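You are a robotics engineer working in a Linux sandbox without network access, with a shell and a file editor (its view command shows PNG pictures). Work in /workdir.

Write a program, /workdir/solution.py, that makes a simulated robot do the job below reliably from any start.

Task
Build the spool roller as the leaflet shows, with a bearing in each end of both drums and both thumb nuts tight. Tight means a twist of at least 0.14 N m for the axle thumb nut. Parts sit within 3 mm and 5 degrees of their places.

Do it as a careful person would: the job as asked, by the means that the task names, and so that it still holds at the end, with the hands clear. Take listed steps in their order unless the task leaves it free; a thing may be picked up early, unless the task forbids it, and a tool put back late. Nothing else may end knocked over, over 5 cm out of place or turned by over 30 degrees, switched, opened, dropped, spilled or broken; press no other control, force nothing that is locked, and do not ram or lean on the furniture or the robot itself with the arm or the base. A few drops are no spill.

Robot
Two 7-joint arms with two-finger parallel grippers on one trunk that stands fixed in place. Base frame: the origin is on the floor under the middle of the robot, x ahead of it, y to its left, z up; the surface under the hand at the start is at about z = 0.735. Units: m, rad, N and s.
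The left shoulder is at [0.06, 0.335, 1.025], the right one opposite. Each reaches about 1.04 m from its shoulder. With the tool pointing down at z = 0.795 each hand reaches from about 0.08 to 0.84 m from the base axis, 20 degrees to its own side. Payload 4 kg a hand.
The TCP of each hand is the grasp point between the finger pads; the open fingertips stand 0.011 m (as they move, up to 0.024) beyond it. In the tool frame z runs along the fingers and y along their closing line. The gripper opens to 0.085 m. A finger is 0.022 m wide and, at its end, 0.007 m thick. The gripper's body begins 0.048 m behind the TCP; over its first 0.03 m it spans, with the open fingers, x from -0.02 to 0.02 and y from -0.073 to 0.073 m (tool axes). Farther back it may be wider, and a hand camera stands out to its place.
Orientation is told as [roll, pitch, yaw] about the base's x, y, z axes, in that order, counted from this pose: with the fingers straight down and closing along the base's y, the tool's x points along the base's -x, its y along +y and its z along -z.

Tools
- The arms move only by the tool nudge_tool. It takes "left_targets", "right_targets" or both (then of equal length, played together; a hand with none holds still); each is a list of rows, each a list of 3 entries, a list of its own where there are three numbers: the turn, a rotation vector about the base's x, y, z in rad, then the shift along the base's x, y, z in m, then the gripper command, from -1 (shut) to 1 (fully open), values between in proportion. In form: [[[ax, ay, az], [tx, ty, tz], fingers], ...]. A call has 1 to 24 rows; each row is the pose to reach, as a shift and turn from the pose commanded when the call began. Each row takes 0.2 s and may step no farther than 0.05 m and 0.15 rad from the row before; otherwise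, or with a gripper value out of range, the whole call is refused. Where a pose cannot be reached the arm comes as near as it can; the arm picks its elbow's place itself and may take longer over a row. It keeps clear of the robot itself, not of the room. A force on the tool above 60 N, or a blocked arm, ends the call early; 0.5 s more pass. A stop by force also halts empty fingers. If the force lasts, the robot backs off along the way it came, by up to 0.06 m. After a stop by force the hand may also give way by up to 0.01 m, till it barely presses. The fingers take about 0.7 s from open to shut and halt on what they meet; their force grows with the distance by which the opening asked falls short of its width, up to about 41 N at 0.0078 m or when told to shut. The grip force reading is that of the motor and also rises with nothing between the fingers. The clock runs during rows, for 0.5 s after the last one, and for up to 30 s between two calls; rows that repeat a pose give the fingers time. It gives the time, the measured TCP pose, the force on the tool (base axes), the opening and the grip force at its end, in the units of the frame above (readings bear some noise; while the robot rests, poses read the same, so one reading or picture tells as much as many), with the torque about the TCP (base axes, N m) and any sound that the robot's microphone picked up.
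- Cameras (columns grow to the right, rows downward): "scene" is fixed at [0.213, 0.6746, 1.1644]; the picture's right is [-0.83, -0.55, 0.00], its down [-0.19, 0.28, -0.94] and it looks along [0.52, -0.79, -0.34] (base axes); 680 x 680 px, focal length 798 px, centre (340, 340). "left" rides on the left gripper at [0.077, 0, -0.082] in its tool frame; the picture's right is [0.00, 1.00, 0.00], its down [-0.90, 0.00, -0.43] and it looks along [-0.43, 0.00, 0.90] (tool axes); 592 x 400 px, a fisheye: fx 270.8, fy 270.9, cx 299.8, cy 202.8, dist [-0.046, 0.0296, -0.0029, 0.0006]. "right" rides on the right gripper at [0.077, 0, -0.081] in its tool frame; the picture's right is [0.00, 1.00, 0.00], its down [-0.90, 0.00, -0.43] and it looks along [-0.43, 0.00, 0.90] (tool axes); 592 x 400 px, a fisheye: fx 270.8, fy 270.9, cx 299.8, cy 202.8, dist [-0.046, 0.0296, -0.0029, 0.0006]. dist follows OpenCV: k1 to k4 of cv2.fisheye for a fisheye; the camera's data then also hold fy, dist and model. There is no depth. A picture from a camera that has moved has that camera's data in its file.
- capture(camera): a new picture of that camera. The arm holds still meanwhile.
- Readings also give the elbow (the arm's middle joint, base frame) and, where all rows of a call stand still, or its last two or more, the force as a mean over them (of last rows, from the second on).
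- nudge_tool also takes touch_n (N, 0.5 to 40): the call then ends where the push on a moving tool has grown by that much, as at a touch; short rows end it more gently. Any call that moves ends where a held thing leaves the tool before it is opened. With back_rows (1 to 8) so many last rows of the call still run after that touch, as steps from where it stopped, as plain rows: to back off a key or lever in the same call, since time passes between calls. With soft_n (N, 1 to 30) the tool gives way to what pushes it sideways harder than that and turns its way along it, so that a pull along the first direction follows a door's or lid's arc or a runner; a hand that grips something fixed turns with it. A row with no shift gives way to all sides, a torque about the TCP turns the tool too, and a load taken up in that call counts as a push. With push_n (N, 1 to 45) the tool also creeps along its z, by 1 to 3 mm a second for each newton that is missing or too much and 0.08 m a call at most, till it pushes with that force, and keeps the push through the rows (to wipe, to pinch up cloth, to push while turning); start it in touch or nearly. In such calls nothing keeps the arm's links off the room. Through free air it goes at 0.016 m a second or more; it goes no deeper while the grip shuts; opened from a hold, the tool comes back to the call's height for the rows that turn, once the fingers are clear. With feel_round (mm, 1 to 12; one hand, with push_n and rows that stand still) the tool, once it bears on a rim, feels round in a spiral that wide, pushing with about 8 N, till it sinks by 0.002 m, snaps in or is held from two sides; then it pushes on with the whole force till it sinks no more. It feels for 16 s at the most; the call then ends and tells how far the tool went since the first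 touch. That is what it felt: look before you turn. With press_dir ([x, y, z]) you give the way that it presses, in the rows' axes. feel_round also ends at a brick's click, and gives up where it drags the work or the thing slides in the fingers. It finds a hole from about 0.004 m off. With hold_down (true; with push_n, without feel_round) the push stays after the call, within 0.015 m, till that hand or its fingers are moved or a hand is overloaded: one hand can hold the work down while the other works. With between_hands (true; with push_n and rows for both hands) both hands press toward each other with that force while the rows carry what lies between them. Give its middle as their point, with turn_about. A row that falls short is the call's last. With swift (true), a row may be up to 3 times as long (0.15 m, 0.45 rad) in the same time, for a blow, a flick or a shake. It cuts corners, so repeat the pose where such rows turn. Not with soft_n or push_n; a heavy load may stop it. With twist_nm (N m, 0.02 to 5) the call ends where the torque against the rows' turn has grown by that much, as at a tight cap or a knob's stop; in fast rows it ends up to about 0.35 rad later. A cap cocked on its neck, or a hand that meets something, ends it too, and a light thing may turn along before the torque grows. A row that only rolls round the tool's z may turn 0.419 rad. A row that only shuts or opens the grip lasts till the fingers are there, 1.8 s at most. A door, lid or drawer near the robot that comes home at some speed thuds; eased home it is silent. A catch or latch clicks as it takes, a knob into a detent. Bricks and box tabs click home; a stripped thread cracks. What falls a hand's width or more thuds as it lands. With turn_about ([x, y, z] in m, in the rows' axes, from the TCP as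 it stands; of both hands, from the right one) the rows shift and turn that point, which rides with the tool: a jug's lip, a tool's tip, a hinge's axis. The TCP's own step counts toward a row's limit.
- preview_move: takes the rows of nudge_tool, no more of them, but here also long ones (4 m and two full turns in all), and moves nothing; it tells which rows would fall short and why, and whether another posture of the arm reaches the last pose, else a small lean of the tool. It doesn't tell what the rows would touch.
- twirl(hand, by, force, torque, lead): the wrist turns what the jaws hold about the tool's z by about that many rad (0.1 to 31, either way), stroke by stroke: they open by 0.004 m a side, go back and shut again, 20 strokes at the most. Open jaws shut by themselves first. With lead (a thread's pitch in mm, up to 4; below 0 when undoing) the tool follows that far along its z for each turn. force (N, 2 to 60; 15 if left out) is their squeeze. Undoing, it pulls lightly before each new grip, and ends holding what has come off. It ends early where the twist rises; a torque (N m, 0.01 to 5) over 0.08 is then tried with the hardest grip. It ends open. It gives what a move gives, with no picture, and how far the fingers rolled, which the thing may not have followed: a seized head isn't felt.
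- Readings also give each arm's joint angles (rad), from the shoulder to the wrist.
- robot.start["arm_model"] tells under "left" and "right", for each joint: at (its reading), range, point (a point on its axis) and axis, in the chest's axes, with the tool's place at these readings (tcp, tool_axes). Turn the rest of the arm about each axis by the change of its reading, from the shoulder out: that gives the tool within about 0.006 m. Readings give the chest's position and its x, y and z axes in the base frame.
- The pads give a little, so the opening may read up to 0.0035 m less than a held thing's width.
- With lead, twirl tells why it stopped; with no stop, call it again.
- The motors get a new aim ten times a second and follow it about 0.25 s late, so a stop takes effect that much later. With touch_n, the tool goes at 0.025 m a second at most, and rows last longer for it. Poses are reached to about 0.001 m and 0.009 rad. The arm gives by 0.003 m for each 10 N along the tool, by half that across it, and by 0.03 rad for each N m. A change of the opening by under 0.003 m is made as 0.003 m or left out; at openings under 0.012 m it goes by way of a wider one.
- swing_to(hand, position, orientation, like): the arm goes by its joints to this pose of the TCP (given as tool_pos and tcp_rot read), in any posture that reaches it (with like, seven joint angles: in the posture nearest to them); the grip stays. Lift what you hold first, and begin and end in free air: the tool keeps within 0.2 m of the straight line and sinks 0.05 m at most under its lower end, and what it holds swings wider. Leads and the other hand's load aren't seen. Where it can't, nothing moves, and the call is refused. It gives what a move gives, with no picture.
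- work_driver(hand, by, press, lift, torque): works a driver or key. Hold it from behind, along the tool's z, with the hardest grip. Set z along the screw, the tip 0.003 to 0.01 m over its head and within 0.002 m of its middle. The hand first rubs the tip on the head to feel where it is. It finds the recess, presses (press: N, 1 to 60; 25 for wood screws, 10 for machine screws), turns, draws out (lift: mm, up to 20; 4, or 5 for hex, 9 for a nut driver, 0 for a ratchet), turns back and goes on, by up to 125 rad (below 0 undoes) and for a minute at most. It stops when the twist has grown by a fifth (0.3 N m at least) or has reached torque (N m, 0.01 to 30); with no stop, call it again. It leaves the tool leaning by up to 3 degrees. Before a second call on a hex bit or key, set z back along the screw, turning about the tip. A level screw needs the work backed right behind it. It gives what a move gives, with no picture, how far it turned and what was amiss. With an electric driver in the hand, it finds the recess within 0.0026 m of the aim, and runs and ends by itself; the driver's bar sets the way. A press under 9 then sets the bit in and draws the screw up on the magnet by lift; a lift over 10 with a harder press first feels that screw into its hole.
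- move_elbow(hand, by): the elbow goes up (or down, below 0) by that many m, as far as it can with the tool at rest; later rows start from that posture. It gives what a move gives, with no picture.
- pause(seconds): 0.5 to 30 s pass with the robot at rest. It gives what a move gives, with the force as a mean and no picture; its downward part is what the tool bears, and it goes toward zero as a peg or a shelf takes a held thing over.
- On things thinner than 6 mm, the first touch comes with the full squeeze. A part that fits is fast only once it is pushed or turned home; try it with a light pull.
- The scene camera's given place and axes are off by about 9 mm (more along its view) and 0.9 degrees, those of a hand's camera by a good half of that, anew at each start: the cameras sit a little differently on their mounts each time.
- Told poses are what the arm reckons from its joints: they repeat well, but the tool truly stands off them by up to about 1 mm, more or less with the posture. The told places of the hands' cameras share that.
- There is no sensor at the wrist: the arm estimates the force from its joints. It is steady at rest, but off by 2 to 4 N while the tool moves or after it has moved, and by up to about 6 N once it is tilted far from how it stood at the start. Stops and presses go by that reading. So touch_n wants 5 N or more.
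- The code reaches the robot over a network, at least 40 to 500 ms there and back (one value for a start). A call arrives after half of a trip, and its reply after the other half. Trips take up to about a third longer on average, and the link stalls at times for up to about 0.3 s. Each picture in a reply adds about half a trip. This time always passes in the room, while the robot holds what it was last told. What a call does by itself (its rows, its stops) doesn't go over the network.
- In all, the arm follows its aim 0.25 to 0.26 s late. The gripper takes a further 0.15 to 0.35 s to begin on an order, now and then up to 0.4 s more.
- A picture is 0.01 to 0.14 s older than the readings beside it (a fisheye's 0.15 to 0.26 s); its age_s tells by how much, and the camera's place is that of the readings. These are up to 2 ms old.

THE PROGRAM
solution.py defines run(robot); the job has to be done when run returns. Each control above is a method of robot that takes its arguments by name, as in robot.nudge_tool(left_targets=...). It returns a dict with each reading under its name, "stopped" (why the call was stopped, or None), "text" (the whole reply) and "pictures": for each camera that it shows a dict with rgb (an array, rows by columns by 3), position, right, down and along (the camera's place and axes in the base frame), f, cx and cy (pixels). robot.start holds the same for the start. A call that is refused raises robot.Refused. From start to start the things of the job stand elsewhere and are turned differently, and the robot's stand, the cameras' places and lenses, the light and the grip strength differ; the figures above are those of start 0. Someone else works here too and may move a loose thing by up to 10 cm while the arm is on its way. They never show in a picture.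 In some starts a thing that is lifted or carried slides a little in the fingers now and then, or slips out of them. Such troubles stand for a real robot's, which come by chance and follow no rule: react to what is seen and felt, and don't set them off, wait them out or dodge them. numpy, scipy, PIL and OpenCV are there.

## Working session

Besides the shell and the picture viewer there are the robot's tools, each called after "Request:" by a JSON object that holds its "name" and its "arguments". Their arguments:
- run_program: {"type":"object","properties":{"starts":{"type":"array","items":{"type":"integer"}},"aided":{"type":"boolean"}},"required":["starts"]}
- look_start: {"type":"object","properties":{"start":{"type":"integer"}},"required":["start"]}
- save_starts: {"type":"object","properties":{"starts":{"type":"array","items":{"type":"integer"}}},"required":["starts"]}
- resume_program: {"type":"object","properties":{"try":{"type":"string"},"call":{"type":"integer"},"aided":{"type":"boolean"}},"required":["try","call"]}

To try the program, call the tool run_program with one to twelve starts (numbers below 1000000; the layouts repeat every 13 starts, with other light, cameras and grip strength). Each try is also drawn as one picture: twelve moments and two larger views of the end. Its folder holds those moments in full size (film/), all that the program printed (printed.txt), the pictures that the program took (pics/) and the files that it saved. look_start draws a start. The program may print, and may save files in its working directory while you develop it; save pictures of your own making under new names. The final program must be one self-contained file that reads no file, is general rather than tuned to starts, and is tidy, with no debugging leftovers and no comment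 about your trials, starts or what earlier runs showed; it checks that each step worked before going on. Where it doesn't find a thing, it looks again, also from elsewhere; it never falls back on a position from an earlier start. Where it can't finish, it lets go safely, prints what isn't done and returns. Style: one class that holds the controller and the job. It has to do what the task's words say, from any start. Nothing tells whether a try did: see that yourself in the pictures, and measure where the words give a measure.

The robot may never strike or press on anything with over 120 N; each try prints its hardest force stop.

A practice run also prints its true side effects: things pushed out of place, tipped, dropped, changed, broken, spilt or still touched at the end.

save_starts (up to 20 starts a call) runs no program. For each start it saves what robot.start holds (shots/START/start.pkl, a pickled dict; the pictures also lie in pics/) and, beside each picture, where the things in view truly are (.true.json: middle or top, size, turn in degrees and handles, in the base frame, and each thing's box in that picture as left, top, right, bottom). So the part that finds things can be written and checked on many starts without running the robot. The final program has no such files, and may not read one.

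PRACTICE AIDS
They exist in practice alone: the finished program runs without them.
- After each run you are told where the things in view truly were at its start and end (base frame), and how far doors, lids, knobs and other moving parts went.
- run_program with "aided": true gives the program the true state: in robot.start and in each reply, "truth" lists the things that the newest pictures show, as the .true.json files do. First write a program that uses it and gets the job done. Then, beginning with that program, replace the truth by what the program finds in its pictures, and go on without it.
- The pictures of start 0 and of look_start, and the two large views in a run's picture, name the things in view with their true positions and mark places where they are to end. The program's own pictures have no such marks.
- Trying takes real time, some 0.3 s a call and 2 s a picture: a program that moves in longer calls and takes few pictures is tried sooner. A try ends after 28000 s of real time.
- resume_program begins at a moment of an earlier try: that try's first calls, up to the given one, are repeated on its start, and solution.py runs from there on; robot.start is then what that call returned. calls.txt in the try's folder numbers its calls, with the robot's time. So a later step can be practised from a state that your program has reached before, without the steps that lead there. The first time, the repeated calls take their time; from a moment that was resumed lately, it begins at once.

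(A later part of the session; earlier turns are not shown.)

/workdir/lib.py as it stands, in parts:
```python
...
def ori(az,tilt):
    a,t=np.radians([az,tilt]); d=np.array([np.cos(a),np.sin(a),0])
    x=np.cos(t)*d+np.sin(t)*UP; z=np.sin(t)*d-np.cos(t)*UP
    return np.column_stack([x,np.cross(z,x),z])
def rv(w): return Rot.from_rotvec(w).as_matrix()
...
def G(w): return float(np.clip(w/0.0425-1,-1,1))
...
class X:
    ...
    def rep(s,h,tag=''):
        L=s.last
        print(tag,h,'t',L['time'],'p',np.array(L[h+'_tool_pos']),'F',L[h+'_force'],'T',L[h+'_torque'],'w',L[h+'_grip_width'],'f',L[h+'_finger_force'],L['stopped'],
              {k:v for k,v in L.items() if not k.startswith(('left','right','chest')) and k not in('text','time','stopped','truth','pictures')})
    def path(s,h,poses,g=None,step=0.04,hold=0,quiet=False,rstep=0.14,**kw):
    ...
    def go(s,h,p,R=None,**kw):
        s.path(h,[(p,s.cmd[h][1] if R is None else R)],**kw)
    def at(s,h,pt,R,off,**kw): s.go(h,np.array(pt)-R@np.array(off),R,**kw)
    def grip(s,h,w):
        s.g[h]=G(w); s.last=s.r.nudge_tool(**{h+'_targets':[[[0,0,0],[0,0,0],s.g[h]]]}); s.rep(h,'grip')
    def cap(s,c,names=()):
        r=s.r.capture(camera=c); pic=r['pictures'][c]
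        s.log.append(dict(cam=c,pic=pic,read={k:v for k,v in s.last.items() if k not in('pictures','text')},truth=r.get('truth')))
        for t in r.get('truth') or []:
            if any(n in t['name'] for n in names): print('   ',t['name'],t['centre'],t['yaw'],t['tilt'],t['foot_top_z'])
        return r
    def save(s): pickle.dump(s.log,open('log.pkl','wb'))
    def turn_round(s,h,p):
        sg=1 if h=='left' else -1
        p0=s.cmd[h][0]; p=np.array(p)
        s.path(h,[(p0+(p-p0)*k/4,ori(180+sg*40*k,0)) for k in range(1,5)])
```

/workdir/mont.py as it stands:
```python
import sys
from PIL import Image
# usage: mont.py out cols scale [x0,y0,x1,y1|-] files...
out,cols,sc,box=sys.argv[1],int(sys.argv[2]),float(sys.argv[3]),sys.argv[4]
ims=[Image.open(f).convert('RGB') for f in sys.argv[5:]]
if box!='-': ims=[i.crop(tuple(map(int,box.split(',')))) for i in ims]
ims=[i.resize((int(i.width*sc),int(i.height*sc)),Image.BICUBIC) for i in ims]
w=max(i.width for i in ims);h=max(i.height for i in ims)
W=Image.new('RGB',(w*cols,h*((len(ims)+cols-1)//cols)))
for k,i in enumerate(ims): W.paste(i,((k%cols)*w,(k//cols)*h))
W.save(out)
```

View /workdir/v/a.png

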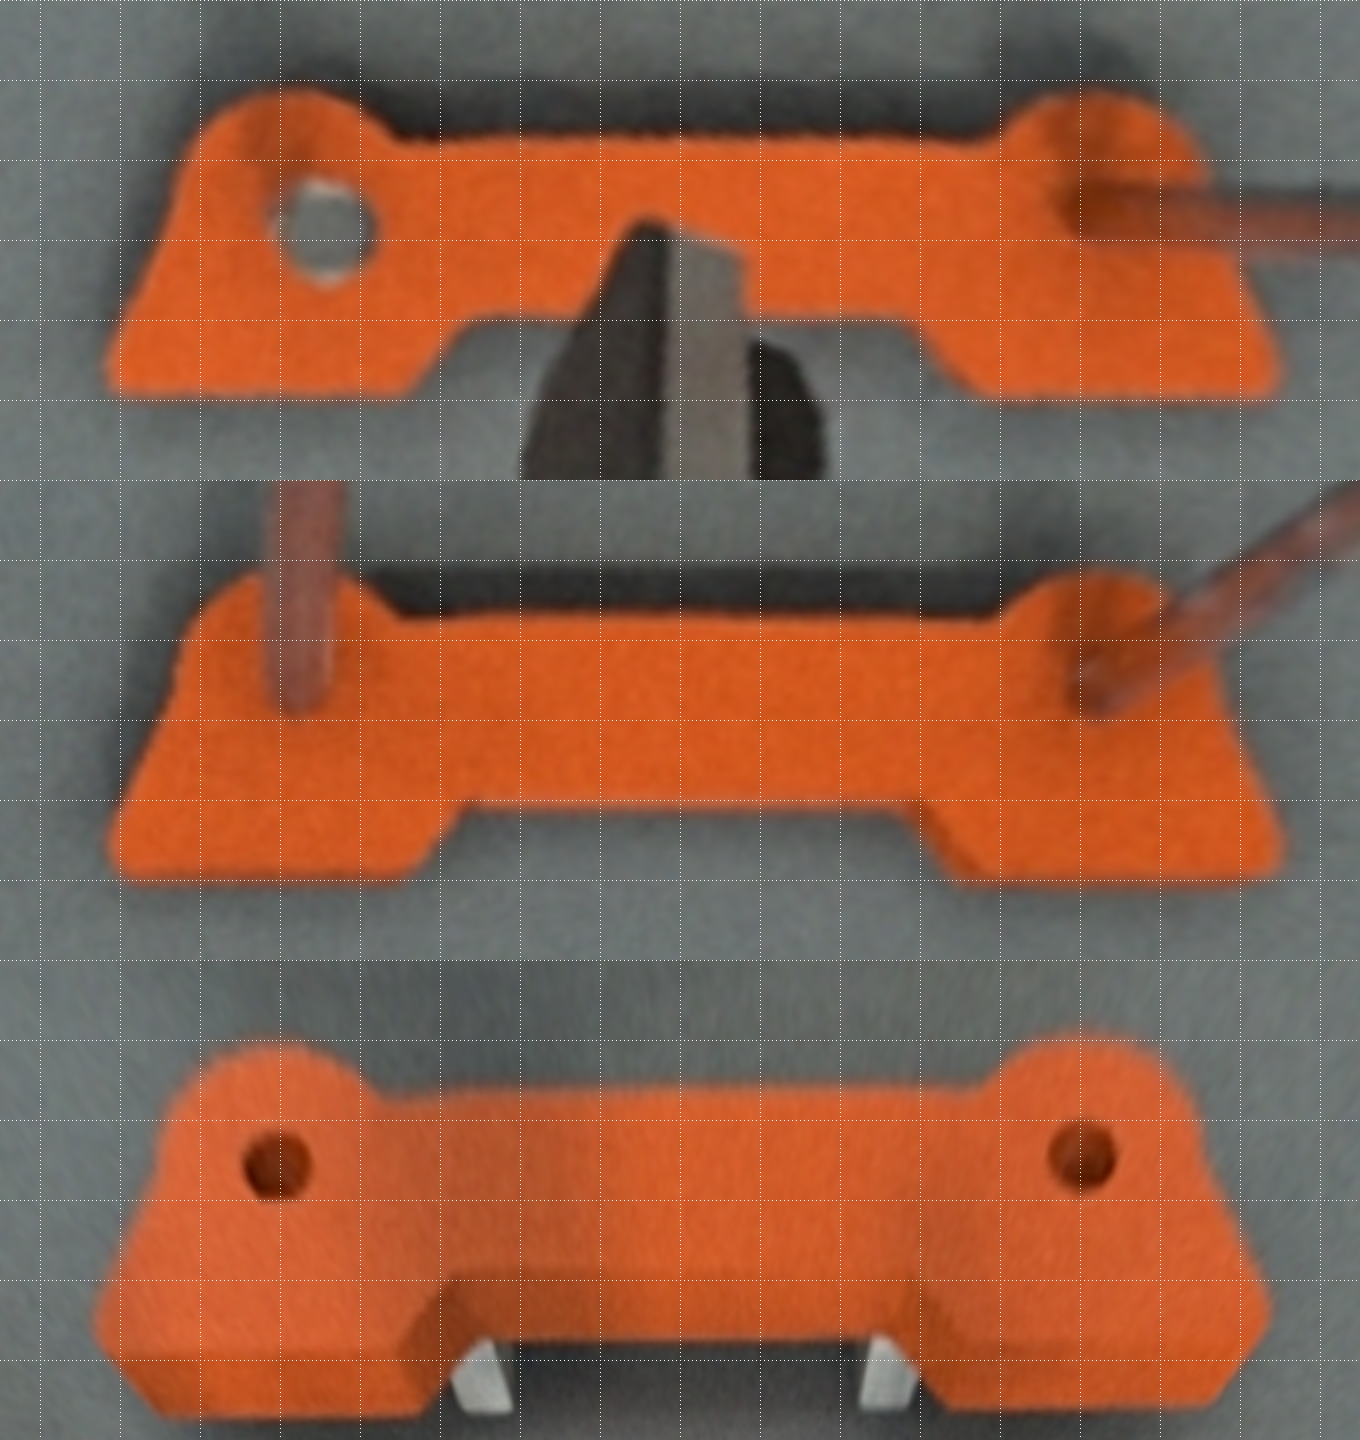

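```bash
cd /workdir; python3 - <<'E'
s=open('lib.py').read()
s=s.replace("""    def cap(s,c,names=()):
""","""    def cap(s,c,names=(),near=None):
        if c!='scene': s.last=s.r.pause(seconds=0.5)
""").replace("if any(n in t['name'] for n in names):","if any(n in t['name'] for n in names) or (near is not None and np.hypot(*(np.array(t['centre'][:2])-near[:2]))<0.065):")
s=s.replace("""L['stopped'],
              {k:v for k,v in L.items() if not k.startswith(('left','right','chest')) and k not in('text','time','stopped','truth','pictures')})""","""(L['stopped'] or '')[:90],
              {k:v for k,v in L.items() if not k.startswith(('left','right','chest','stopped')) and k not in('text','time','stopped','truth','pictures')} or '')""")
open('lib.py','w').write(s)
E
cat > solution.py <<'E'
import sys; sys.path.insert(0,'/workdir')
from lib import *
def run(robot):
    x=X(robot); h='left'
    x.turn_round(h,[0.52,0.25,1.03])
    R=ori(-20,37); off=[-0.003,0,0.019]
    A=np.array([0.670,0.070,0]); Z=lambda z:np.array([0,0,z])
    def bearing(b):
        x.at(h,b+Z(0.88),R,off,g=G(0.04),quiet=True); x.cap(h)
        x.at(h,b+Z(0.777),R,off,quiet=True); x.cap(h)
        x.at(h,b+Z(0.7565),R,off,step=0.01); x.cap(h)
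        x.grip(h,0); x.cap(h,near=b)
        x.at(h,b+Z(0.77),R,off,step=0.005,quiet=True)
        x.at(h,b+Z(0.86),R,off); x.cap(h,near=b)
    bearing(np.array([0.635,0.155,0]))
    for dy in [0.003,0.002,0.001,0]:
        a=A+[0,dy,0]; print('dy',dy)
        x.at(h,a+Z(0.850),R,off); x.cap(h,near=A)
        x.at(h,a+Z(0.830),R,off,step=0.002,touch_n=5); st=x.last['stopped']; x.cap(h,near=A)
        if not st: break
    x.at(h,A+Z(0.764),R,off,step=0.005,touch_n=6); x.cap(h,near=A); x.cap('scene')
    x.grip(h,0.036); x.cap(h,near=A)
    x.at(h,A+Z(0.88),R,off); x.cap(h,near=A)
    # drum
    D=np.array([0.723,0.305,0]); od=[0,0,0.010]
    x.at(h,D+Z(0.88),R,od,g=G(0.06)); x.cap(h)
    x.at(h,D+Z(0.83),R,od); x.cap(h)
    x.at(h,D+Z(0.80),R,od,step=0.01); x.cap(h)
    x.grip(h,0); x.cap(h,near=D)
    x.at(h,D+Z(0.91),R,od); x.cap(h,near=D)
    x.at(h,A+Z(0.905),R,od); x.cap(h,near=A); x.cap('scene')
    x.at(h,A+Z(0.82),R,od,step=0.005,touch_n=6); x.cap(h,near=A)
    x.at(h,A+Z(0.80),R,od,step=0.002,touch_n=6); x.cap(h,near=A); x.cap('scene')
    x.save()
E
```

```text
(no output)
```

Request:
{"name": "run_program", "arguments": {"starts": [10], "aided": true}}

```text
start 10: the program ran to its end; ended at 74 s after 71 calls; force stops 0; side effects: roller drum0 is still touched; picture: runs/005_start10/film.png
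truly, at the start (base frame, m): drum bearing middle [0.635, 0.155, 0.756], turned -90.0 degrees; roller drum middle [0.723, 0.305, 0.783], turned -168.0 degrees; drum bearing middle [0.655, 0.215, 0.756], turned -90.0 degrees; drum bearing middle [0.635, -0.115, 0.756], turned -90.0 degrees; roller drum middle [0.682, -0.231, 0.783], turned -74.0 degrees; drum bearing middle [0.655, -0.175, 0.756], turned -90.0 degrees; loose cheek middle [0.786, 0.02, 0.758], turned -90.0 degrees; axle thumb nut middle [0.736, 0.125, 0.753], turned 102.0 degrees; axle thumb nut middle [0.584, -0.108, 0.753], turned 162.0 degrees; axle cheek middle [0.666, 0.02, 0.794], turned -90.0 degrees; spool roller kit board middle [0.705, 0.02, 0.746], turned -90.0 degrees
truly, at the end (base frame, m): drum bearing middle [0.67, 0.071, 0.757], turned -95.0 degrees; roller drum middle [0.67, 0.07, 0.791], turned -168.0 degrees; drum bearing middle [0.655, 0.215, 0.756], turned -90.0 degrees; drum bearing middle [0.635, -0.115, 0.756], turned -90.0 degrees; roller drum middle [0.682, -0.231, 0.783], turned -74.0 degrees; drum bearing middle [0.655, -0.175, 0.756], turned -90.0 degrees; loose cheek middle [0.786, 0.02, 0.758], turned -90.0 degrees; axle thumb nut middle [0.736, 0.125, 0.753], turned 102.0 degrees; axle thumb nut middle [0.584, -0.108, 0.753], turned 162.0 degrees; axle cheek middle [0.667, 0.02, 0.794], turned -88.0 degrees; spool roller kit board middle [0.705, 0.02, 0.746], turned -90.0 degrees; leaflet middle [0.973, 0.007, 0.868], turned -93.0 degrees
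0.76]
    axle cheek [0.667, 0.02, 0.794] -87.0 0 [0.746, 0.842]
    spool roller kit board [0.705, 0.02, 0.746] -90.0 0 [0.735, 0.757]
err [-1.2 -0.1 -0.1] [0.004 0.003 0.   ] left t 45.7 p [0.6603 0.073  0.8969] F [-2.6, 2.0, 1.6] T [-0.16, -0.45, 0.21] w 0.0364 f 0.0  
    drum bearing [0.669, 0.071, 0.756] -95.0 0 [0.753, 0.76]
    axle cheek [0.667, 0.02, 0.794] -87.0 0 [0.746, 0.842]
    spool roller kit board [0.705, 0.02, 0.746] -90.0 0 [0.735, 0.757]
err [-0.2 -0.3 -0.3] [ 0.002  0.001 -0.   ] left t 49.0 p [0.7171 0.3068 0.8877] F [-1.2, -0.1, 0.6] T [0.0, -0.2, 0.15] w 0.0603 f 0.0  
err [-1.4 -0.3 -0.1] [0.004 0.003 0.   ] left t 52.1 p [0.7159 0.3068 0.8379] F [-1.8, 1.4, 0.8] T [-0.04, -0.22, 0.27] w 0.0603 f 0.0  
err [-1.2 -0.5 -0.3] [ 0.003  0.003 -0.   ] left t 54.6 p [0.7161 0.3066 0.8077] F [-2.3, 0.1, 0.0] T [-0.03, -0.45, 0.31] w 0.0603 f 0.0  
grip left t 57.3 p [0.7162 0.3069 0.8081] F [-2.3, 0.3, 0.2] T [-0.05, -0.47, 0.31] w 0.0349 f 37.6  
    roller drum [0.723, 0.304, 0.783] -168.0 1 [0.746, 0.82]
err [-1.3  0.5  0.2] [ 0.003  0.004 -0.   ] left t 59.8 p [0.716  0.3076 0.9182] F [-3.3, 2.1, 0.7] T [-0.19, -0.47, 0.29] w 0.0349 f 38.0  
    roller drum [0.723, 0.305, 0.893] -168.0 1 [0.856, 0.93]
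err [-0.8 -0.2 -0.2] [0.005 0.002 0.001] left t 63.1 p [0.6635 0.0719 0.9128] F [-3.1, 2.0, 0.1] T [-0.24, -0.44, 0.12] w 0.0349 f 37.6  
    drum bearing [0.669, 0.071, 0.756] -95.0 0 [0.753, 0.76]
    roller drum [0.67, 0.069, 0.888] -168.0 1 [0.851, 0.925]
    axle cheek [0.667, 0.02, 0.794] -87.0 0 [0.746, 0.842]
    spool roller kit board [0.705, 0.02, 0.746] -90.0 0 [0.735, 0.757]
err [-0.8 -0.1 -0.1] [0.004 0.003 0.   ] left t 68.8 p [0.6635 0.072  0.8279] F [-2.5, 0.8, 0.9] T [-0.09, -0.35, 0.33] w 0.0349 f 37.7  
    drum bearing [0.669, 0.071, 0.757] -95.0 0 [0.753, 0.76]
    roller drum [0.67, 0.07, 0.803] -168.0 1 [0.766, 0.84]
    axle cheek [0.667, 0.02, 0.794] -87.0 0 [0.746, 0.843]
    spool roller kit board [0.705, 0.02, 0.746] -90.0 0 [0.735, 0.757]
err [-0.3  0.   8.5] [0.004 0.003 0.   ] left t 72.6 p [0.664  0.0721 0.8165] F [-2.3, 1.9, 2.0] T [-0.1, -0.17, 0.23] w 0.0349 f 37.3 stopped in row 10 (left hand): the force on the tool changed by as much as was asked; the  
    drum bearing [0.67, 0.071, 0.757] -95.0 1 [0.753, 0.761]
    roller drum [0.67, 0.07, 0.791] -168.0 1 [0.754, 0.829]
    axle cheek [0.667, 0.02, 0.794] -88.0 0 [0.746, 0.842]
    spool roller kit board [0.705, 0.02, 0.746] -90.0 0 [0.735, 0.757]
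```

```bash
cd /workdir; cat runs/004_start10/printed.txt | cut -c1-220 | head -70
```

```text
cat: runs/004_start10/printed.txt: No such file or directory
```

```bash
cd /workdir; grep -v "board" runs/005_start10/printed.txt | cut -c1-170 | head -62; P=runs/005_start10/pics; ls $P/*left.png | wc -l; python3 mont.py v/a.png 4 1.5 180,130,420,370 $(ls $P/*left.png | tail -16)
```

```text
err [-0.4  0.1  0.1] [0.001 0.004 0.007] left t 4.6 p [0.5196 0.2501 1.0301] F [-1.2, -0.3, 0.5] T [0.07, -0.33, -0.09] w 0.0853 f 0.1  
err [0.3 0.  0. ] [0.004 0.001 0.001] left t 11.7 p [0.6268 0.1581 0.7735] F [-1.1, 0.6, 1.6] T [-0.02, -0.15, 0.22] w 0.04 f 0.1  
grip left t 14.2 p [0.6267 0.158  0.7737] F [-0.8, 1.4, 1.5] T [-0.08, -0.09, 0.16] w 0.0216 f 38.0  
    drum bearing [0.635, 0.155, 0.757] -91.0 0 [0.753, 0.76]
    drum bearing [0.655, 0.215, 0.756] -90.0 0 [0.753, 0.76]
err [-0.2 -0.1  0. ] [0.003 0.001 0.   ] left t 18.1 p [0.6263 0.158  0.877 ] F [-2.3, 1.5, 1.4] T [-0.14, -0.27, 0.18] w 0.0216 f 37.7  
    drum bearing [0.634, 0.155, 0.86] -91.0 0 [0.856, 0.863]
    drum bearing [0.655, 0.215, 0.756] -90.0 0 [0.753, 0.76]
dy 0.003
err [ 0.7 -0.5  0.3] [0.003 0.001 0.002] left t 20.6 p [0.6622 0.0756 0.8673] F [-1.9, 1.7, 2.9] T [-0.15, -0.15, 0.18] w 0.0216 f 37.7  
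    drum bearing [0.67, 0.073, 0.85] -91.0 0 [0.846, 0.854]
    axle cheek [0.666, 0.02, 0.794] -90.0 0 [0.746, 0.842]
err [-0.2 -0.4 16.1] [ 0.001 -0.003 -0.   ] left t 23.6 p [0.6613 0.0757 0.8631] F [-3.1, 1.5, 3.5] T [0.01, -0.17, 0.23] w 0.0216 f 38.0 stopped in row 5 (left hand): th
    drum bearing [0.67, 0.073, 0.846] -91.0 0 [0.842, 0.85]
    axle cheek [0.666, 0.02, 0.794] -90.0 0 [0.746, 0.842]
dy 0.002
err [0.8 0.5 0.2] [ 0.001 -0.004  0.   ] left t 25.7 p [0.6623 0.0756 0.8672] F [-2.0, 1.1, 1.3] T [-0.1, -0.22, 0.11] w 0.0216 f 37.2  
    drum bearing [0.67, 0.072, 0.85] -91.0 0 [0.846, 0.853]
    axle cheek [0.666, 0.02, 0.794] -90.0 0 [0.746, 0.842]
err [ 1.   0.3 16.1] [-0.004  0.001  0.   ] left t 28.9 p [0.6625 0.0754 0.8631] F [-0.6, 1.3, 0.3] T [-0.15, -0.12, 0.12] w 0.0216 f 37.7 stopped in row 6 (left hand): t
    drum bearing [0.669, 0.072, 0.846] -91.0 0 [0.842, 0.85]
    axle cheek [0.666, 0.02, 0.794] -90.0 0 [0.746, 0.842]
dy 0.001
err [-0.7  0.3  0.6] [0.005 0.002 0.001] left t 31.0 p [0.6608 0.0744 0.8676] F [-1.6, 1.7, 1.5] T [-0.18, -0.17, 0.06] w 0.0216 f 37.3  
    drum bearing [0.669, 0.072, 0.851] -91.0 0 [0.847, 0.854]
    axle cheek [0.666, 0.02, 0.794] -90.0 0 [0.746, 0.842]
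err [-0.5  0.2  0.2] [0.004 0.003 0.   ] left t 35.1 p [0.661  0.0743 0.8472] F [-1.1, 0.6, 1.0] T [-0.13, -0.3, 0.32] w 0.0216 f 37.8  
    drum bearing [0.669, 0.071, 0.83] -91.0 0 [0.827, 0.834]
    axle cheek [0.667, 0.021, 0.794] -88.0 0 [0.746, 0.843]
err [-0.9  0.6 -0.6] [0.004 0.003 0.   ] left t 39.9 p [0.6606 0.0737 0.7804] F [-2.2, 1.6, 3.7] T [-0.24, -0.03, 0.08] w 0.0216 f 37.9  
    drum bearing [0.669, 0.071, 0.764] -91.0 0 [0.76, 0.768]
    axle cheek [0.667, 0.02, 0.794] -87.0 0 [0.746, 0.842]
grip left t 42.5 p [0.6606 0.0735 0.7809] F [-2.2, 1.6, 3.8] T [-0.25, -0.03, 0.07] w 0.0364 f 0.0  
    drum bearing [0.669, 0.071, 0.756] -95.0 0 [0.753, 0.76]
    axle cheek [0.667, 0.02, 0.794] -87.0 0 [0.746, 0.842]
err [-1.2 -0.1 -0.1] [0.004 0.003 0.   ] left t 45.7 p [0.6603 0.073  0.8969] F [-2.6, 2.0, 1.6] T [-0.16, -0.45, 0.21] w 0.0364 f 0.0  
    drum bearing [0.669, 0.071, 0.756] -95.0 0 [0.753, 0.76]
    axle cheek [0.667, 0.02, 0.794] -87.0 0 [0.746, 0.842]
err [-0.2 -0.3 -0.3] [ 0.002  0.001 -0.   ] left t 49.0 p [0.7171 0.3068 0.8877] F [-1.2, -0.1, 0.6] T [0.0, -0.2, 0.15] w 0.0603 f 0.0  
err [-1.4 -0.3 -0.1] [0.004 0.003 0.   ] left t 52.1 p [0.7159 0.3068 0.8379] F [-1.8, 1.4, 0.8] T [-0.04, -0.22, 0.27] w 0.0603 f 0.0  
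err [-1.2 -0.5 -0.3] [ 0.003  0.003 -0.   ] left t 54.6 p [0.7161 0.3066 0.8077] F [-2.3, 0.1, 0.0] T [-0.03, -0.45, 0.31] w 0.0603 f 0.0  
grip left t 57.3 p [0.7162 0.3069 0.8081] F [-2.3, 0.3, 0.2] T [-0.05, -0.47, 0.31] w 0.0349 f 37.6  
    roller drum [0.723, 0.304, 0.783] -168.0 1 [0.746, 0.82]
err [-1.3  0.5  0.2] [ 0.003  0.004 -0.   ] left t 59.8 p [0.716  0.3076 0.9182] F [-3.3, 2.1, 0.7] T [-0.19, -0.47, 0.29] w 0.0349 f 38.0  
    roller drum [0.723, 0.305, 0.893] -168.0 1 [0.856, 0.93]
err [-0.8 -0.2 -0.2] [0.005 0.002 0.001] left t 63.1 p [0.6635 0.0719 0.9128] F [-3.1, 2.0, 0.1] T [-0.24, -0.44, 0.12] w 0.0349 f 37.6  
    drum bearing [0.669, 0.071, 0.756] -95.0 0 [0.753, 0.76]
    roller drum [0.67, 0.069, 0.888] -168.0 1 [0.851, 0.925]
    axle cheek [0.667, 0.02, 0.794] -87.0 0 [0.746, 0.842]
err [-0.8 -0.1 -0.1] [0.004 0.003 0.   ] left t 68.8 p [0.6635 0.072  0.8279] F [-2.5, 0.8, 0.9] T [-0.09, -0.35, 0.33] w 0.0349 f 37.7  
    drum bearing [0.669, 0.071, 0.757] -95.0 0 [0.753, 0.76]
    roller drum [0.67, 0.07, 0.803] -168.0 1 [0.766, 0.84]
    axle cheek [0.667, 0.02, 0.794] -87.0 0 [0.746, 0.843]
err [-0.3  0.   8.5] [0.004 0.003 0.   ] left t 72.6 p [0.664  0.0721 0.8165] F [-2.3, 1.9, 2.0] T [-0.1, -0.17, 0.23] w 0.0349 f 37.3 stopped in row 10 (left hand): the 
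    drum bearing [0.67, 0.071, 0.757] -95.0 1 [0.753, 0.761]
    roller drum [0.67, 0.07, 0.791] -168.0 1 [0.754, 0.829]
    axle cheek [0.667, 0.02, 0.794] -88.0 0 [0.746, 0.842]
23
```

View /workdir/v/a.png

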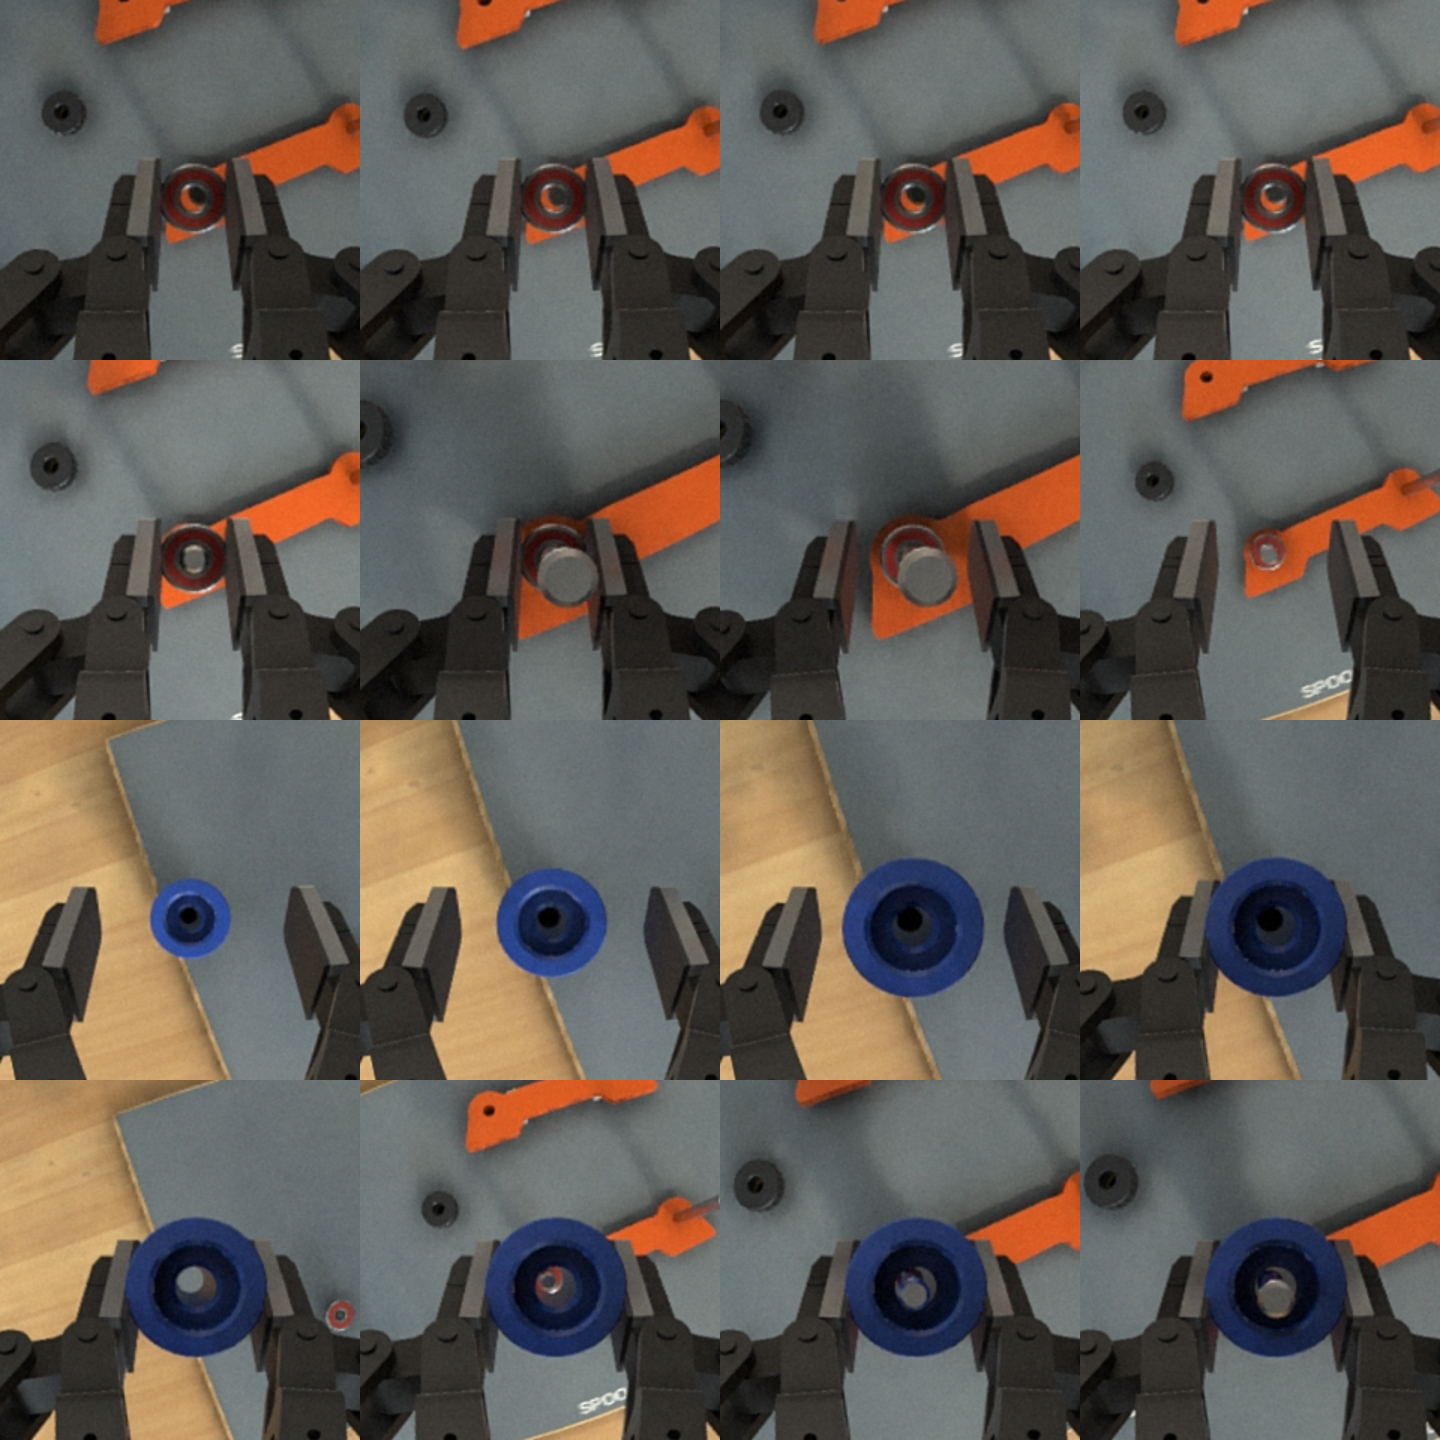

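```bash
cd /workdir; cat > solution.py <<'E'
import sys; sys.path.insert(0,'/workdir')
from lib import *
Z=lambda z:np.array([0,0,z])
def run(robot):
    x=X(robot); T={}
    def cap(h,near=None):
        r=x.cap(h,near=near)
        for t in r['truth']:
            if t['name']=='axle cheek': T['c']=t
    def axle(h):
        t=T['c']; a=np.radians(t['yaw']); u=np.array([np.cos(a),np.sin(a),0]); v=np.cross(UP,u)
        c=np.array(t['centre']); c[2]=0
        return c+0.004*v+u*(-0.05 if h=='left' else 0.05)
    Rs={'left':ori(-20,37),'right':ori(20,37)}; off=[-0.003,0,0.019]
    home={'left':[0.55,0.28,0.95],'right':[0.55,-0.28,0.95]}
    for h in Rs: x.turn_round(h,np.array(home[h])+Z(.08))
    def bearing(h,b,zend):
        R=Rs[h]; b=np.array(b+[0])
        x.at(h,b+Z(0.88),R,off,g=G(0.04),quiet=True)
        x.at(h,b+Z(0.777),R,off,quiet=True); cap(h)
        x.at(h,b+Z(0.7565),R,off,step=0.01,quiet=True)
        x.grip(h,0)
        x.at(h,b+Z(0.77),R,off,step=0.005,quiet=True)
        x.at(h,b+Z(0.86),R,off,quiet=True); cap(h)
        A=axle(h)
        x.at(h,A+Z(0.850),R,off); cap(h,near=A)
        x.at(h,A+Z(zend),R,off,step=0.005,touch_n=6); cap(h,near=A)
        x.grip(h,0.036)
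        x.at(h,A+Z(0.88),R,off,quiet=True); cap(h,near=A)
        x.go(h,home[h],quiet=True)
    def drum(h,D):
        R=Rs[h]; D=np.array(D+[0]); od=[0,0,0.010]
        x.at(h,D+Z(0.88),R,od,g=G(0.06),quiet=True)
        x.at(h,D+Z(0.80),R,od,step=0.02,quiet=True)
        x.grip(h,0); A=axle(h)
        x.at(h,D+Z(0.91),R,od,quiet=True)
        x.at(h,A+Z(0.905),R,od); cap(h,near=A)
        x.at(h,A+Z(0.80),R,od,step=0.005,touch_n=6); cap(h,near=A)
        x.grip(h,0.05)
        x.at(h,A+Z(0.88),R,od,quiet=True); cap(h,near=A)
        x.go(h,home[h],quiet=True)
    bearing('left',[0.635,0.155],0.764); bearing('right',[0.635,-0.115],0.764)
    drum('left',[0.723,0.305]); drum('right',[0.682,-0.231])
    bearing('left',[0.655,0.215],0.838); bearing('right',[0.655,-0.175],0.838)
    x.cap('scene')
    h='left'; R=rv([0,-np.radians(3),0])@ori(-90,45); C=np.array([0.788,0.02,0])
    x.at(h,[0.72,0.05,0.92],R,off,g=G(0.045)); cap(h)
    x.at(h,C+Z(0.80),R,off); cap(h); print(x.last['left_joint angles'])
    x.at(h,C+Z(0.7585),R,off,step=0.01); cap(h); print(x.last['left_joint angles']);x.cap('scene')
    x.grip(h,0); cap(h,near=C)
    x.at(h,C+Z(0.80),R,off,step=0.01); cap(h,near=C)
    x.at(h,[0.74,0.02,0.88],R,off); cap(h,near=np.array([.74,.02,0]))
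    x.save()
E
```

```text
(no output)
```

Request:
{"name": "run_program", "arguments": {"starts": [10], "aided": true}}

```text
start 10: the program ran to its end; ended at 172 s after 137 calls; force stops 0; side effects: roller cheek is still touched; picture: runs/006_start10/film.png
truly, at the start (base frame, m): drum bearing middle [0.635, 0.155, 0.756], turned -90.0 degrees; roller drum middle [0.723, 0.305, 0.783], turned -168.0 degrees; drum bearing middle [0.655, 0.215, 0.756], turned -90.0 degrees; drum bearing middle [0.635, -0.115, 0.756], turned -90.0 degrees; roller drum middle [0.682, -0.231, 0.783], turned -74.0 degrees; drum bearing middle [0.655, -0.175, 0.756], turned -90.0 degrees; loose cheek middle [0.786, 0.02, 0.758], turned -90.0 degrees; axle thumb nut middle [0.736, 0.125, 0.753], turned 102.0 degrees; axle thumb nut middle [0.584, -0.108, 0.753], turned 162.0 degrees; axle cheek middle [0.666, 0.02, 0.794], turned -90.0 degrees; spool roller kit board middle [0.705, 0.02, 0.746], turned -90.0 degrees
truly, at the end (base frame, m): roller drum middle [0.67, 0.07, 0.791], turned -169.0 degrees; drum bearing middle [0.67, 0.071, 0.825], turned -96.0 degrees; roller drum middle [0.669, -0.029, 0.791], turned -74.0 degrees; drum bearing middle [0.668, -0.021, 0.835], turned 131.0 degrees; loose cheek middle [0.737, 0.019, 0.879], turned -90.0 degrees; axle thumb nut middle [0.736, 0.125, 0.753], turned 102.0 degrees; axle thumb nut middle [0.584, -0.108, 0.753], turned 162.0 degrees; axle cheek middle [0.665, 0.021, 0.794], turned -90.0 degrees; spool roller kit board middle [0.705, 0.02, 0.746], turned -90.0 degrees; leaflet middle [0.973, 0.007, 0.868], turned -93.0 degrees
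1.0] T [0.14, -0.23, -0.04] w 0.0216 f 37.6  
    drum bearing [0.669, -0.03, 0.756] -85.0 0 [0.753, 0.76]
    roller drum [0.669, -0.03, 0.791] -74.0 0 [0.754, 0.828]
    drum bearing [0.668, -0.026, 0.85] -86.0 4 [0.845, 0.855]
    axle cheek [0.665, 0.021, 0.794] -90.0 0 [0.746, 0.842]
    spool roller kit board [0.705, 0.02, 0.746] -90.0 0 [0.735, 0.757]
err [-0.4  1.3  8. ] [-0.002  0.001  0.   ] right t 144.9 p [ 0.6601 -0.0308  0.863 ] F [-0.3, -0.6, 0.3] T [0.09, -0.14, 0.01] w 0.0216 f 38.0 stopped in row 3 (right hand): the force on the tool changed by as much as was asked; the  
    drum bearing [0.669, -0.03, 0.756] -85.0 0 [0.753, 0.76]
    roller drum [0.669, -0.03, 0.791] -74.0 0 [0.754, 0.828]
    drum bearing [0.668, -0.026, 0.846] -86.0 5 [0.841, 0.851]
    axle cheek [0.665, 0.021, 0.794] -90.0 0 [0.746, 0.842]
    spool roller kit board [0.705, 0.02, 0.746] -90.0 0 [0.735, 0.757]
grip right t 147.3 p [ 0.6599 -0.0306  0.863 ] F [-0.1, -0.6, 0.6] T [0.1, -0.08, 0.05] w 0.0364 f 0.1  
    drum bearing [0.669, -0.03, 0.756] -85.0 0 [0.753, 0.76]
    roller drum [0.669, -0.029, 0.791] -74.0 2 [0.754, 0.829]
    drum bearing [0.668, -0.02, 0.835] 129.0 100 [0.823, 0.848]
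    axle cheek [0.665, 0.021, 0.794] -90.0 0 [0.746, 0.842]
    spool roller kit board [0.705, 0.02, 0.746] -90.0 0 [0.735, 0.757]
err [-1.2 -0.7 -0.8] [ 0.001 -0.002  0.002] left t 154.3 p [0.718  0.0606 0.9347] F [0.9, 2.7, 1.3] T [-0.2, -0.12, 0.14] w 0.0456 f 0.1  
err [-0.7  0.1  0.2] [ 0.002 -0.001  0.001] left t 157.7 p [0.7865 0.0314 0.8157] F [-1.1, 2.4, 1.2] T [-0.17, -0.34, 0.3] w 0.0456 f 0.2  
[-0.007, 1.447, -0.784, 0.405, -0.003, 1.218, 1.525]
err [-0.3  0.2  0.2] [-0.    -0.001  0.   ] left t 160.6 p [0.7869 0.0315 0.7742] F [0.1, 4.1, 2.0] T [-0.27, -0.26, 0.3] w 0.0456 f 0.0  
[-0.003, 1.508, -0.78, 0.393, -0.005, 1.185, 1.567]
grip left t 164.8 p [0.7867 0.0316 0.7746] F [1.0, 4.6, 3.4] T [-0.23, -0.14, 0.27] w 0.0224 f 37.9  
    loose cheek [0.785, 0.02, 0.758] -90.0 0 [0.755, 0.762]
err [-0.6 -0.9 -0. ] [ 0.002 -0.001  0.001] left t 167.7 p [0.7866 0.0304 0.8155] F [-0.8, 3.1, -0.6] T [-0.23, -0.25, 0.25] w 0.0224 f 37.7  
    loose cheek [0.785, 0.019, 0.799] -90.0 0 [0.796, 0.803]
err [-1.1  0.2 -0. ] [ 0.001 -0.002  0.003] left t 170.3 p [0.7381 0.0315 0.8955] F [-0.5, 2.8, -0.2] T [-0.25, -0.46, 0.19] w 0.0224 f 37.0  
    loose cheek [0.737, 0.019, 0.879] -90.0 0 [0.875, 0.882]
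    spool roller kit board [0.705, 0.02, 0.746] -90.0 0 [0.735, 0.757]
```

```bash
cd /workdir; D=$(ls -d runs/* | tail -1); echo $D; grep -v "board" $D/printed.txt | sed 's/ T \[[^]]*\]//' | cut -c1-150 | tail -n +3 | grep -v "0.655, .*0.756\|0.635, .*0.756" | head -90; tail -1 $D/calls.txt
```

```text
runs/006_start10
grip left t 16.5 p [0.6265 0.1581 0.7737] F [-0.6, -0.1, 2.1] w 0.0216 f 37.4  
err [-0.  -0.7  0.5] [0.003 0.004 0.002] left t 21.5 p [0.6615 0.0724 0.8675] F [-1.0, 1.0, 1.7] w 0.0216 f 37.3  
    drum bearing [0.67, 0.07, 0.851] -90.0 1 [0.847, 0.855]
    axle cheek [0.666, 0.02, 0.794] -90.0 0 [0.746, 0.842]
err [-0.2 -0.1 -0.3] [0.003 0.003 0.002] left t 27.0 p [0.6613 0.073  0.7807] F [-2.1, 1.2, 1.2] w 0.0216 f 38.0  
    drum bearing [0.67, 0.07, 0.764] -90.0 1 [0.76, 0.768]
    axle cheek [0.666, 0.02, 0.794] -90.0 0 [0.746, 0.842]
grip left t 29.5 p [0.6613 0.073  0.781 ] F [-2.2, 1.2, 1.4] w 0.0364 f 0.1  
    drum bearing [0.67, 0.07, 0.756] -95.0 0 [0.753, 0.76]
    axle cheek [0.666, 0.02, 0.794] -90.0 0 [0.746, 0.842]
grip right t 41.8 p [ 0.6263 -0.1184  0.7734] F [0.6, -0.2, -0.6] w 0.0216 f 38.2  
err [-0.1  0.2 -0.6] [-0.001 -0.001 -0.005] right t 47.5 p [ 0.6614 -0.0329  0.8664] F [-0.2, -0.7, -0.5] w 0.0216 f 37.8  
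    drum bearing [0.669, -0.029, 0.85] -87.0 2 [0.846, 0.854]
    axle cheek [0.666, 0.02, 0.794] -90.0 0 [0.746, 0.842]
err [-0.4  0.4  0.1] [ 0.    -0.001 -0.003] right t 53.8 p [ 0.6611 -0.0327  0.7811] F [0.3, -0.6, -0.4] w 0.0216 f 37.9  
    drum bearing [0.669, -0.029, 0.764] -87.0 2 [0.76, 0.768]
    axle cheek [0.665, 0.021, 0.794] -90.0 0 [0.746, 0.842]
grip right t 56.4 p [ 0.6616 -0.033   0.7809] F [-0.3, -1.9, -0.7] w 0.0364 f 0.0  
    drum bearing [0.67, -0.029, 0.756] -86.0 0 [0.753, 0.76]
    axle cheek [0.666, 0.021, 0.794] -90.0 0 [0.746, 0.842]
grip left t 67.4 p [0.7178 0.307  0.8087] F [-3.0, 1.3, 2.7] w 0.0349 f 38.0  
err [ 0.2  0.9 -0.7] [0.004 0.003 0.003] left t 70.4 p [0.6645 0.074  0.9123] F [-1.3, 1.7, 0.9] w 0.0349 f 37.7  
    drum bearing [0.67, 0.071, 0.756] -95.0 0 [0.753, 0.76]
    roller drum [0.67, 0.071, 0.887] -168.0 0 [0.85, 0.924]
    axle cheek [0.666, 0.021, 0.794] -90.0 0 [0.746, 0.842]
err [ 0.7 -0.3  8.7] [ 0.001 -0.002  0.002] left t 76.7 p [0.665  0.0728 0.8167] F [-1.2, 0.8, 2.2] w 0.0349 f 38.4 stopped in row 20 (left hand): the
    drum bearing [0.67, 0.071, 0.756] -95.0 0 [0.753, 0.76]
    roller drum [0.67, 0.071, 0.791] -168.0 1 [0.754, 0.829]
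    axle cheek [0.666, 0.021, 0.794] -90.0 0 [0.746, 0.842]
grip left t 79.2 p [0.6649 0.0728 0.8167] F [-1.5, 0.8, 1.7] w 0.0504 f 0.0  
    drum bearing [0.67, 0.071, 0.756] -95.0 0 [0.753, 0.76]
    roller drum [0.67, 0.071, 0.791] -168.0 0 [0.754, 0.828]
    axle cheek [0.666, 0.021, 0.794] -90.0 0 [0.746, 0.842]
grip right t 87.8 p [ 0.6768 -0.2333  0.8089] F [-0.3, -0.9, 0.4] w 0.0351 f 37.3  
err [ 0.2 -1.3  0.5] [ 0.002  0.    -0.001] right t 92.3 p [ 0.6645 -0.0324  0.9135] F [0.2, -0.1, -0.1] w 0.0351 f 37.3  
    drum bearing [0.67, -0.029, 0.756] -86.0 0 [0.753, 0.76]
    roller drum [0.669, -0.03, 0.888] -74.0 0 [0.851, 0.925]
    axle cheek [0.666, 0.021, 0.794] -90.0 0 [0.746, 0.842]
err [ 0.9 -1.2  8.6] [ 0.007 -0.007 -0.   ] right t 99.4 p [ 0.6652 -0.0323  0.8166] F [-0.8, -0.2, 0.1] w 0.0351 f 37.7 stopped in row 1 (right hand)
    drum bearing [0.669, -0.03, 0.756] -85.0 0 [0.753, 0.76]
    roller drum [0.669, -0.03, 0.791] -74.0 0 [0.754, 0.828]
    axle cheek [0.665, 0.021, 0.794] -90.0 0 [0.746, 0.842]
grip right t 102.7 p [ 0.6647 -0.0306  0.8174] F [0.0, -0.6, 0.5] w 0.05 f 0.0  
    drum bearing [0.669, -0.03, 0.756] -86.0 0 [0.753, 0.76]
    roller drum [0.669, -0.03, 0.791] -74.0 0 [0.754, 0.828]
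    axle cheek [0.665, 0.021, 0.794] -90.0 0 [0.746, 0.842]
grip left t 114.4 p [0.6458 0.218  0.7731] F [-1.5, 1.4, 2.0] w 0.0216 f 37.8  
err [-0.2 -0.3  0.6] [ 0.003 -0.001  0.002] left t 119.5 p [0.6603 0.0738 0.8676] F [-0.6, 1.0, 0.8] w 0.0216 f 37.8  
    drum bearing [0.67, 0.071, 0.756] -95.0 0 [0.753, 0.76]
    roller drum [0.67, 0.07, 0.791] -169.0 0 [0.754, 0.828]
    drum bearing [0.669, 0.071, 0.851] -90.0 0 [0.847, 0.854]
    axle cheek [0.665, 0.021, 0.794] -90.0 0 [0.746, 0.842]
err [-0.7  0.  -0.1] [ 0.001 -0.001  0.001] left t 122.1 p [0.6598 0.0741 0.8549] F [-1.7, 0.7, 3.5] w 0.0216 f 38.0  
    drum bearing [0.67, 0.071, 0.757] -95.0 0 [0.753, 0.76]
    roller drum [0.67, 0.07, 0.791] -169.0 0 [0.754, 0.828]
    drum bearing [0.669, 0.071, 0.839] -90.0 0 [0.835, 0.842]
    axle cheek [0.665, 0.021, 0.794] -90.0 0 [0.746, 0.843]
grip left t 124.5 p [0.6598 0.074  0.8551] F [-2.2, 0.7, 3.5] w 0.0364 f 0.1  
    drum bearing [0.67, 0.071, 0.756] -95.0 0 [0.753, 0.76]
    roller drum [0.67, 0.07, 0.791] -169.0 0 [0.754, 0.828]
    drum bearing [0.67, 0.071, 0.825] -96.0 0 [0.822, 0.829]
    axle cheek [0.665, 0.021, 0.794] -90.0 0 [0.746, 0.842]
grip right t 136.9 p [ 0.6457 -0.1782  0.7742] F [0.0, -2.8, 2.0] w 0.0216 f 37.8  
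err [-0.6  0.8 -0.3] [-0.005  0.007 -0.   ] right t 142.2 p [ 0.6599 -0.0313  0.8667] F [0.6, -0.7, -1.0] w 0.0216 f 37.6  
    drum bearing [0.669, -0.03, 0.756] -85.0 0 [0.753, 0.76]
    roller drum [0.669, -0.03, 0.791] -74.0 0 [0.754, 0.828]
    drum bearing [0.668, -0.026, 0.85] -86.0 4 [0.845, 0.855]
    axle cheek [0.665, 0.021, 0.794] -90.0 0 [0.746, 0.842]
err [-0.4  1.3  8. ] [-0.002  0.001  0.   ] right t 144.9 p [ 0.6601 -0.0308  0.863 ] F [-0.3, -0.6, 0.3] w 0.0216 f 38.0 stopped in row 3 (right hand
    drum bearing [0.669, -0.03, 0.756] -85.0 0 [0.753, 0.76]
    roller drum [0.669, -0.03, 0.791] -74.0 0 [0.754, 0.828]
    drum bearing [0.668, -0.026, 0.846] -86.0 5 [0.841, 0.851]
    axle cheek [0.665, 0.021, 0.794] -90.0 0 [0.746, 0.842]
grip right t 147.3 p [ 0.6599 -0.0306  0.863 ] F [-0.1, -0.6, 0.6] w 0.0364 f 0.1  
    drum bearing [0.669, -0.03, 0.756] -85.0 0 [0.753, 0.76]
    roller drum [0.669, -0.029, 0.791] -74.0 2 [0.754, 0.829]
    drum bearing [0.668, -0.02, 0.835] 129.0 100 [0.823, 0.848]
    axle cheek [0.665, 0.021, 0.794] -90.0 0 [0.746, 0.842]
err [-1.2 -0.7 -0.8] [ 0.001 -0.002  0.002] left t 154.3 p [0.718  0.0606 0.9347] F [0.9, 2.7, 1.3] w 0.0456 f 0.1  
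err [-0.7  0.1  0.2] [ 0.002 -0.001  0.001] left t 157.7 p [0.7865 0.0314 0.8157] F [-1.1, 2.4, 1.2] w 0.0456 f 0.2  
[-0.007, 1.447, -0.784, 0.405, -0.003, 1.218, 1.525]
err [-0.3  0.2  0.2] [-0.    -0.001  0.   ] left t 160.6 p [0.7869 0.0315 0.7742] F [0.1, 4.1, 2.0] w 0.0456 f 0.0  
[-0.003, 1.508, -0.78, 0.393, -0.005, 1.185, 1.567]
grip left t 164.8 p [0.7867 0.0316 0.7746] F [1.0, 4.6, 3.4] w 0.0224 f 37.9  
    loose cheek [0.785, 0.02, 0.758] -90.0 0 [0.755, 0.762]
err [-0.6 -0.9 -0. ] [ 0.002 -0.001  0.001] left t 167.7 p [0.7866 0.0304 0.8155] F [-0.8, 3.1, -0.6] w 0.0224 f 37.7  
    loose cheek [0.785, 0.019, 0.799] -90.0 0 [0.796, 0.803]
err [-1.1  0.2 -0. ] [ 0.001 -0.002  0.003] left t 170.3 p [0.7381 0.0315 0.8955] F [-0.5, 2.8, -0.2] w 0.0224 f 37.0  
    loose cheek [0.737, 0.019, 0.879] -90.0 0 [0.875, 0.882]
137 171.5 s capture
```

```bash
cd /workdir; cat > show.py <<'E'
import sys,pickle
from PIL import Image,ImageDraw
# show.py run cols scale box idx...
L=pickle.load(open(sys.argv[1]+'/log.pkl','rb')); cols,sc=int(sys.argv[2]),float(sys.argv[3]); box=sys.argv[4]
idx=[]
for a in sys.argv[5:]:
    if ':' in a:
        i,j=a.split(':'); idx+=list(range(len(L)))[int(i or 0):int(j) if j else None]
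    else: idx.append(int(a)%len(L))
ims=[]
for i in idx:
    im=Image.fromarray(L[i]['pic']['rgb'])
    if box!='-' and L[i]['cam']!='scene': im=im.crop(tuple(map(int,box.split(','))))
    elif box!='-':
        b=list(map(int,box.split(','))); im=im.resize((b[2]-b[0],b[3]-b[1]))
    im=im.resize((int(im.width*sc),int(im.height*sc)),Image.BICUBIC); ImageDraw.Draw(im).text((3,3),f"{i} {L[i]['cam']} {L[i].get('tag','')}",fill=(255,255,0)); ims.append(im)
w=max(i.width for i in ims);h=max(i.height for i in ims)
W=Image.new('RGB',(w*cols,h*((len(ims)+cols-1)//cols)))
for k,i in enumerate(ims): W.paste(i,((k%cols)*w,(k//cols)*h))
W.save('v/a.png'); print(len(L))
E
python3 show.py runs/006_start10 4 1.5 180,130,420,370 18:24 25:32
```

```text
34
```

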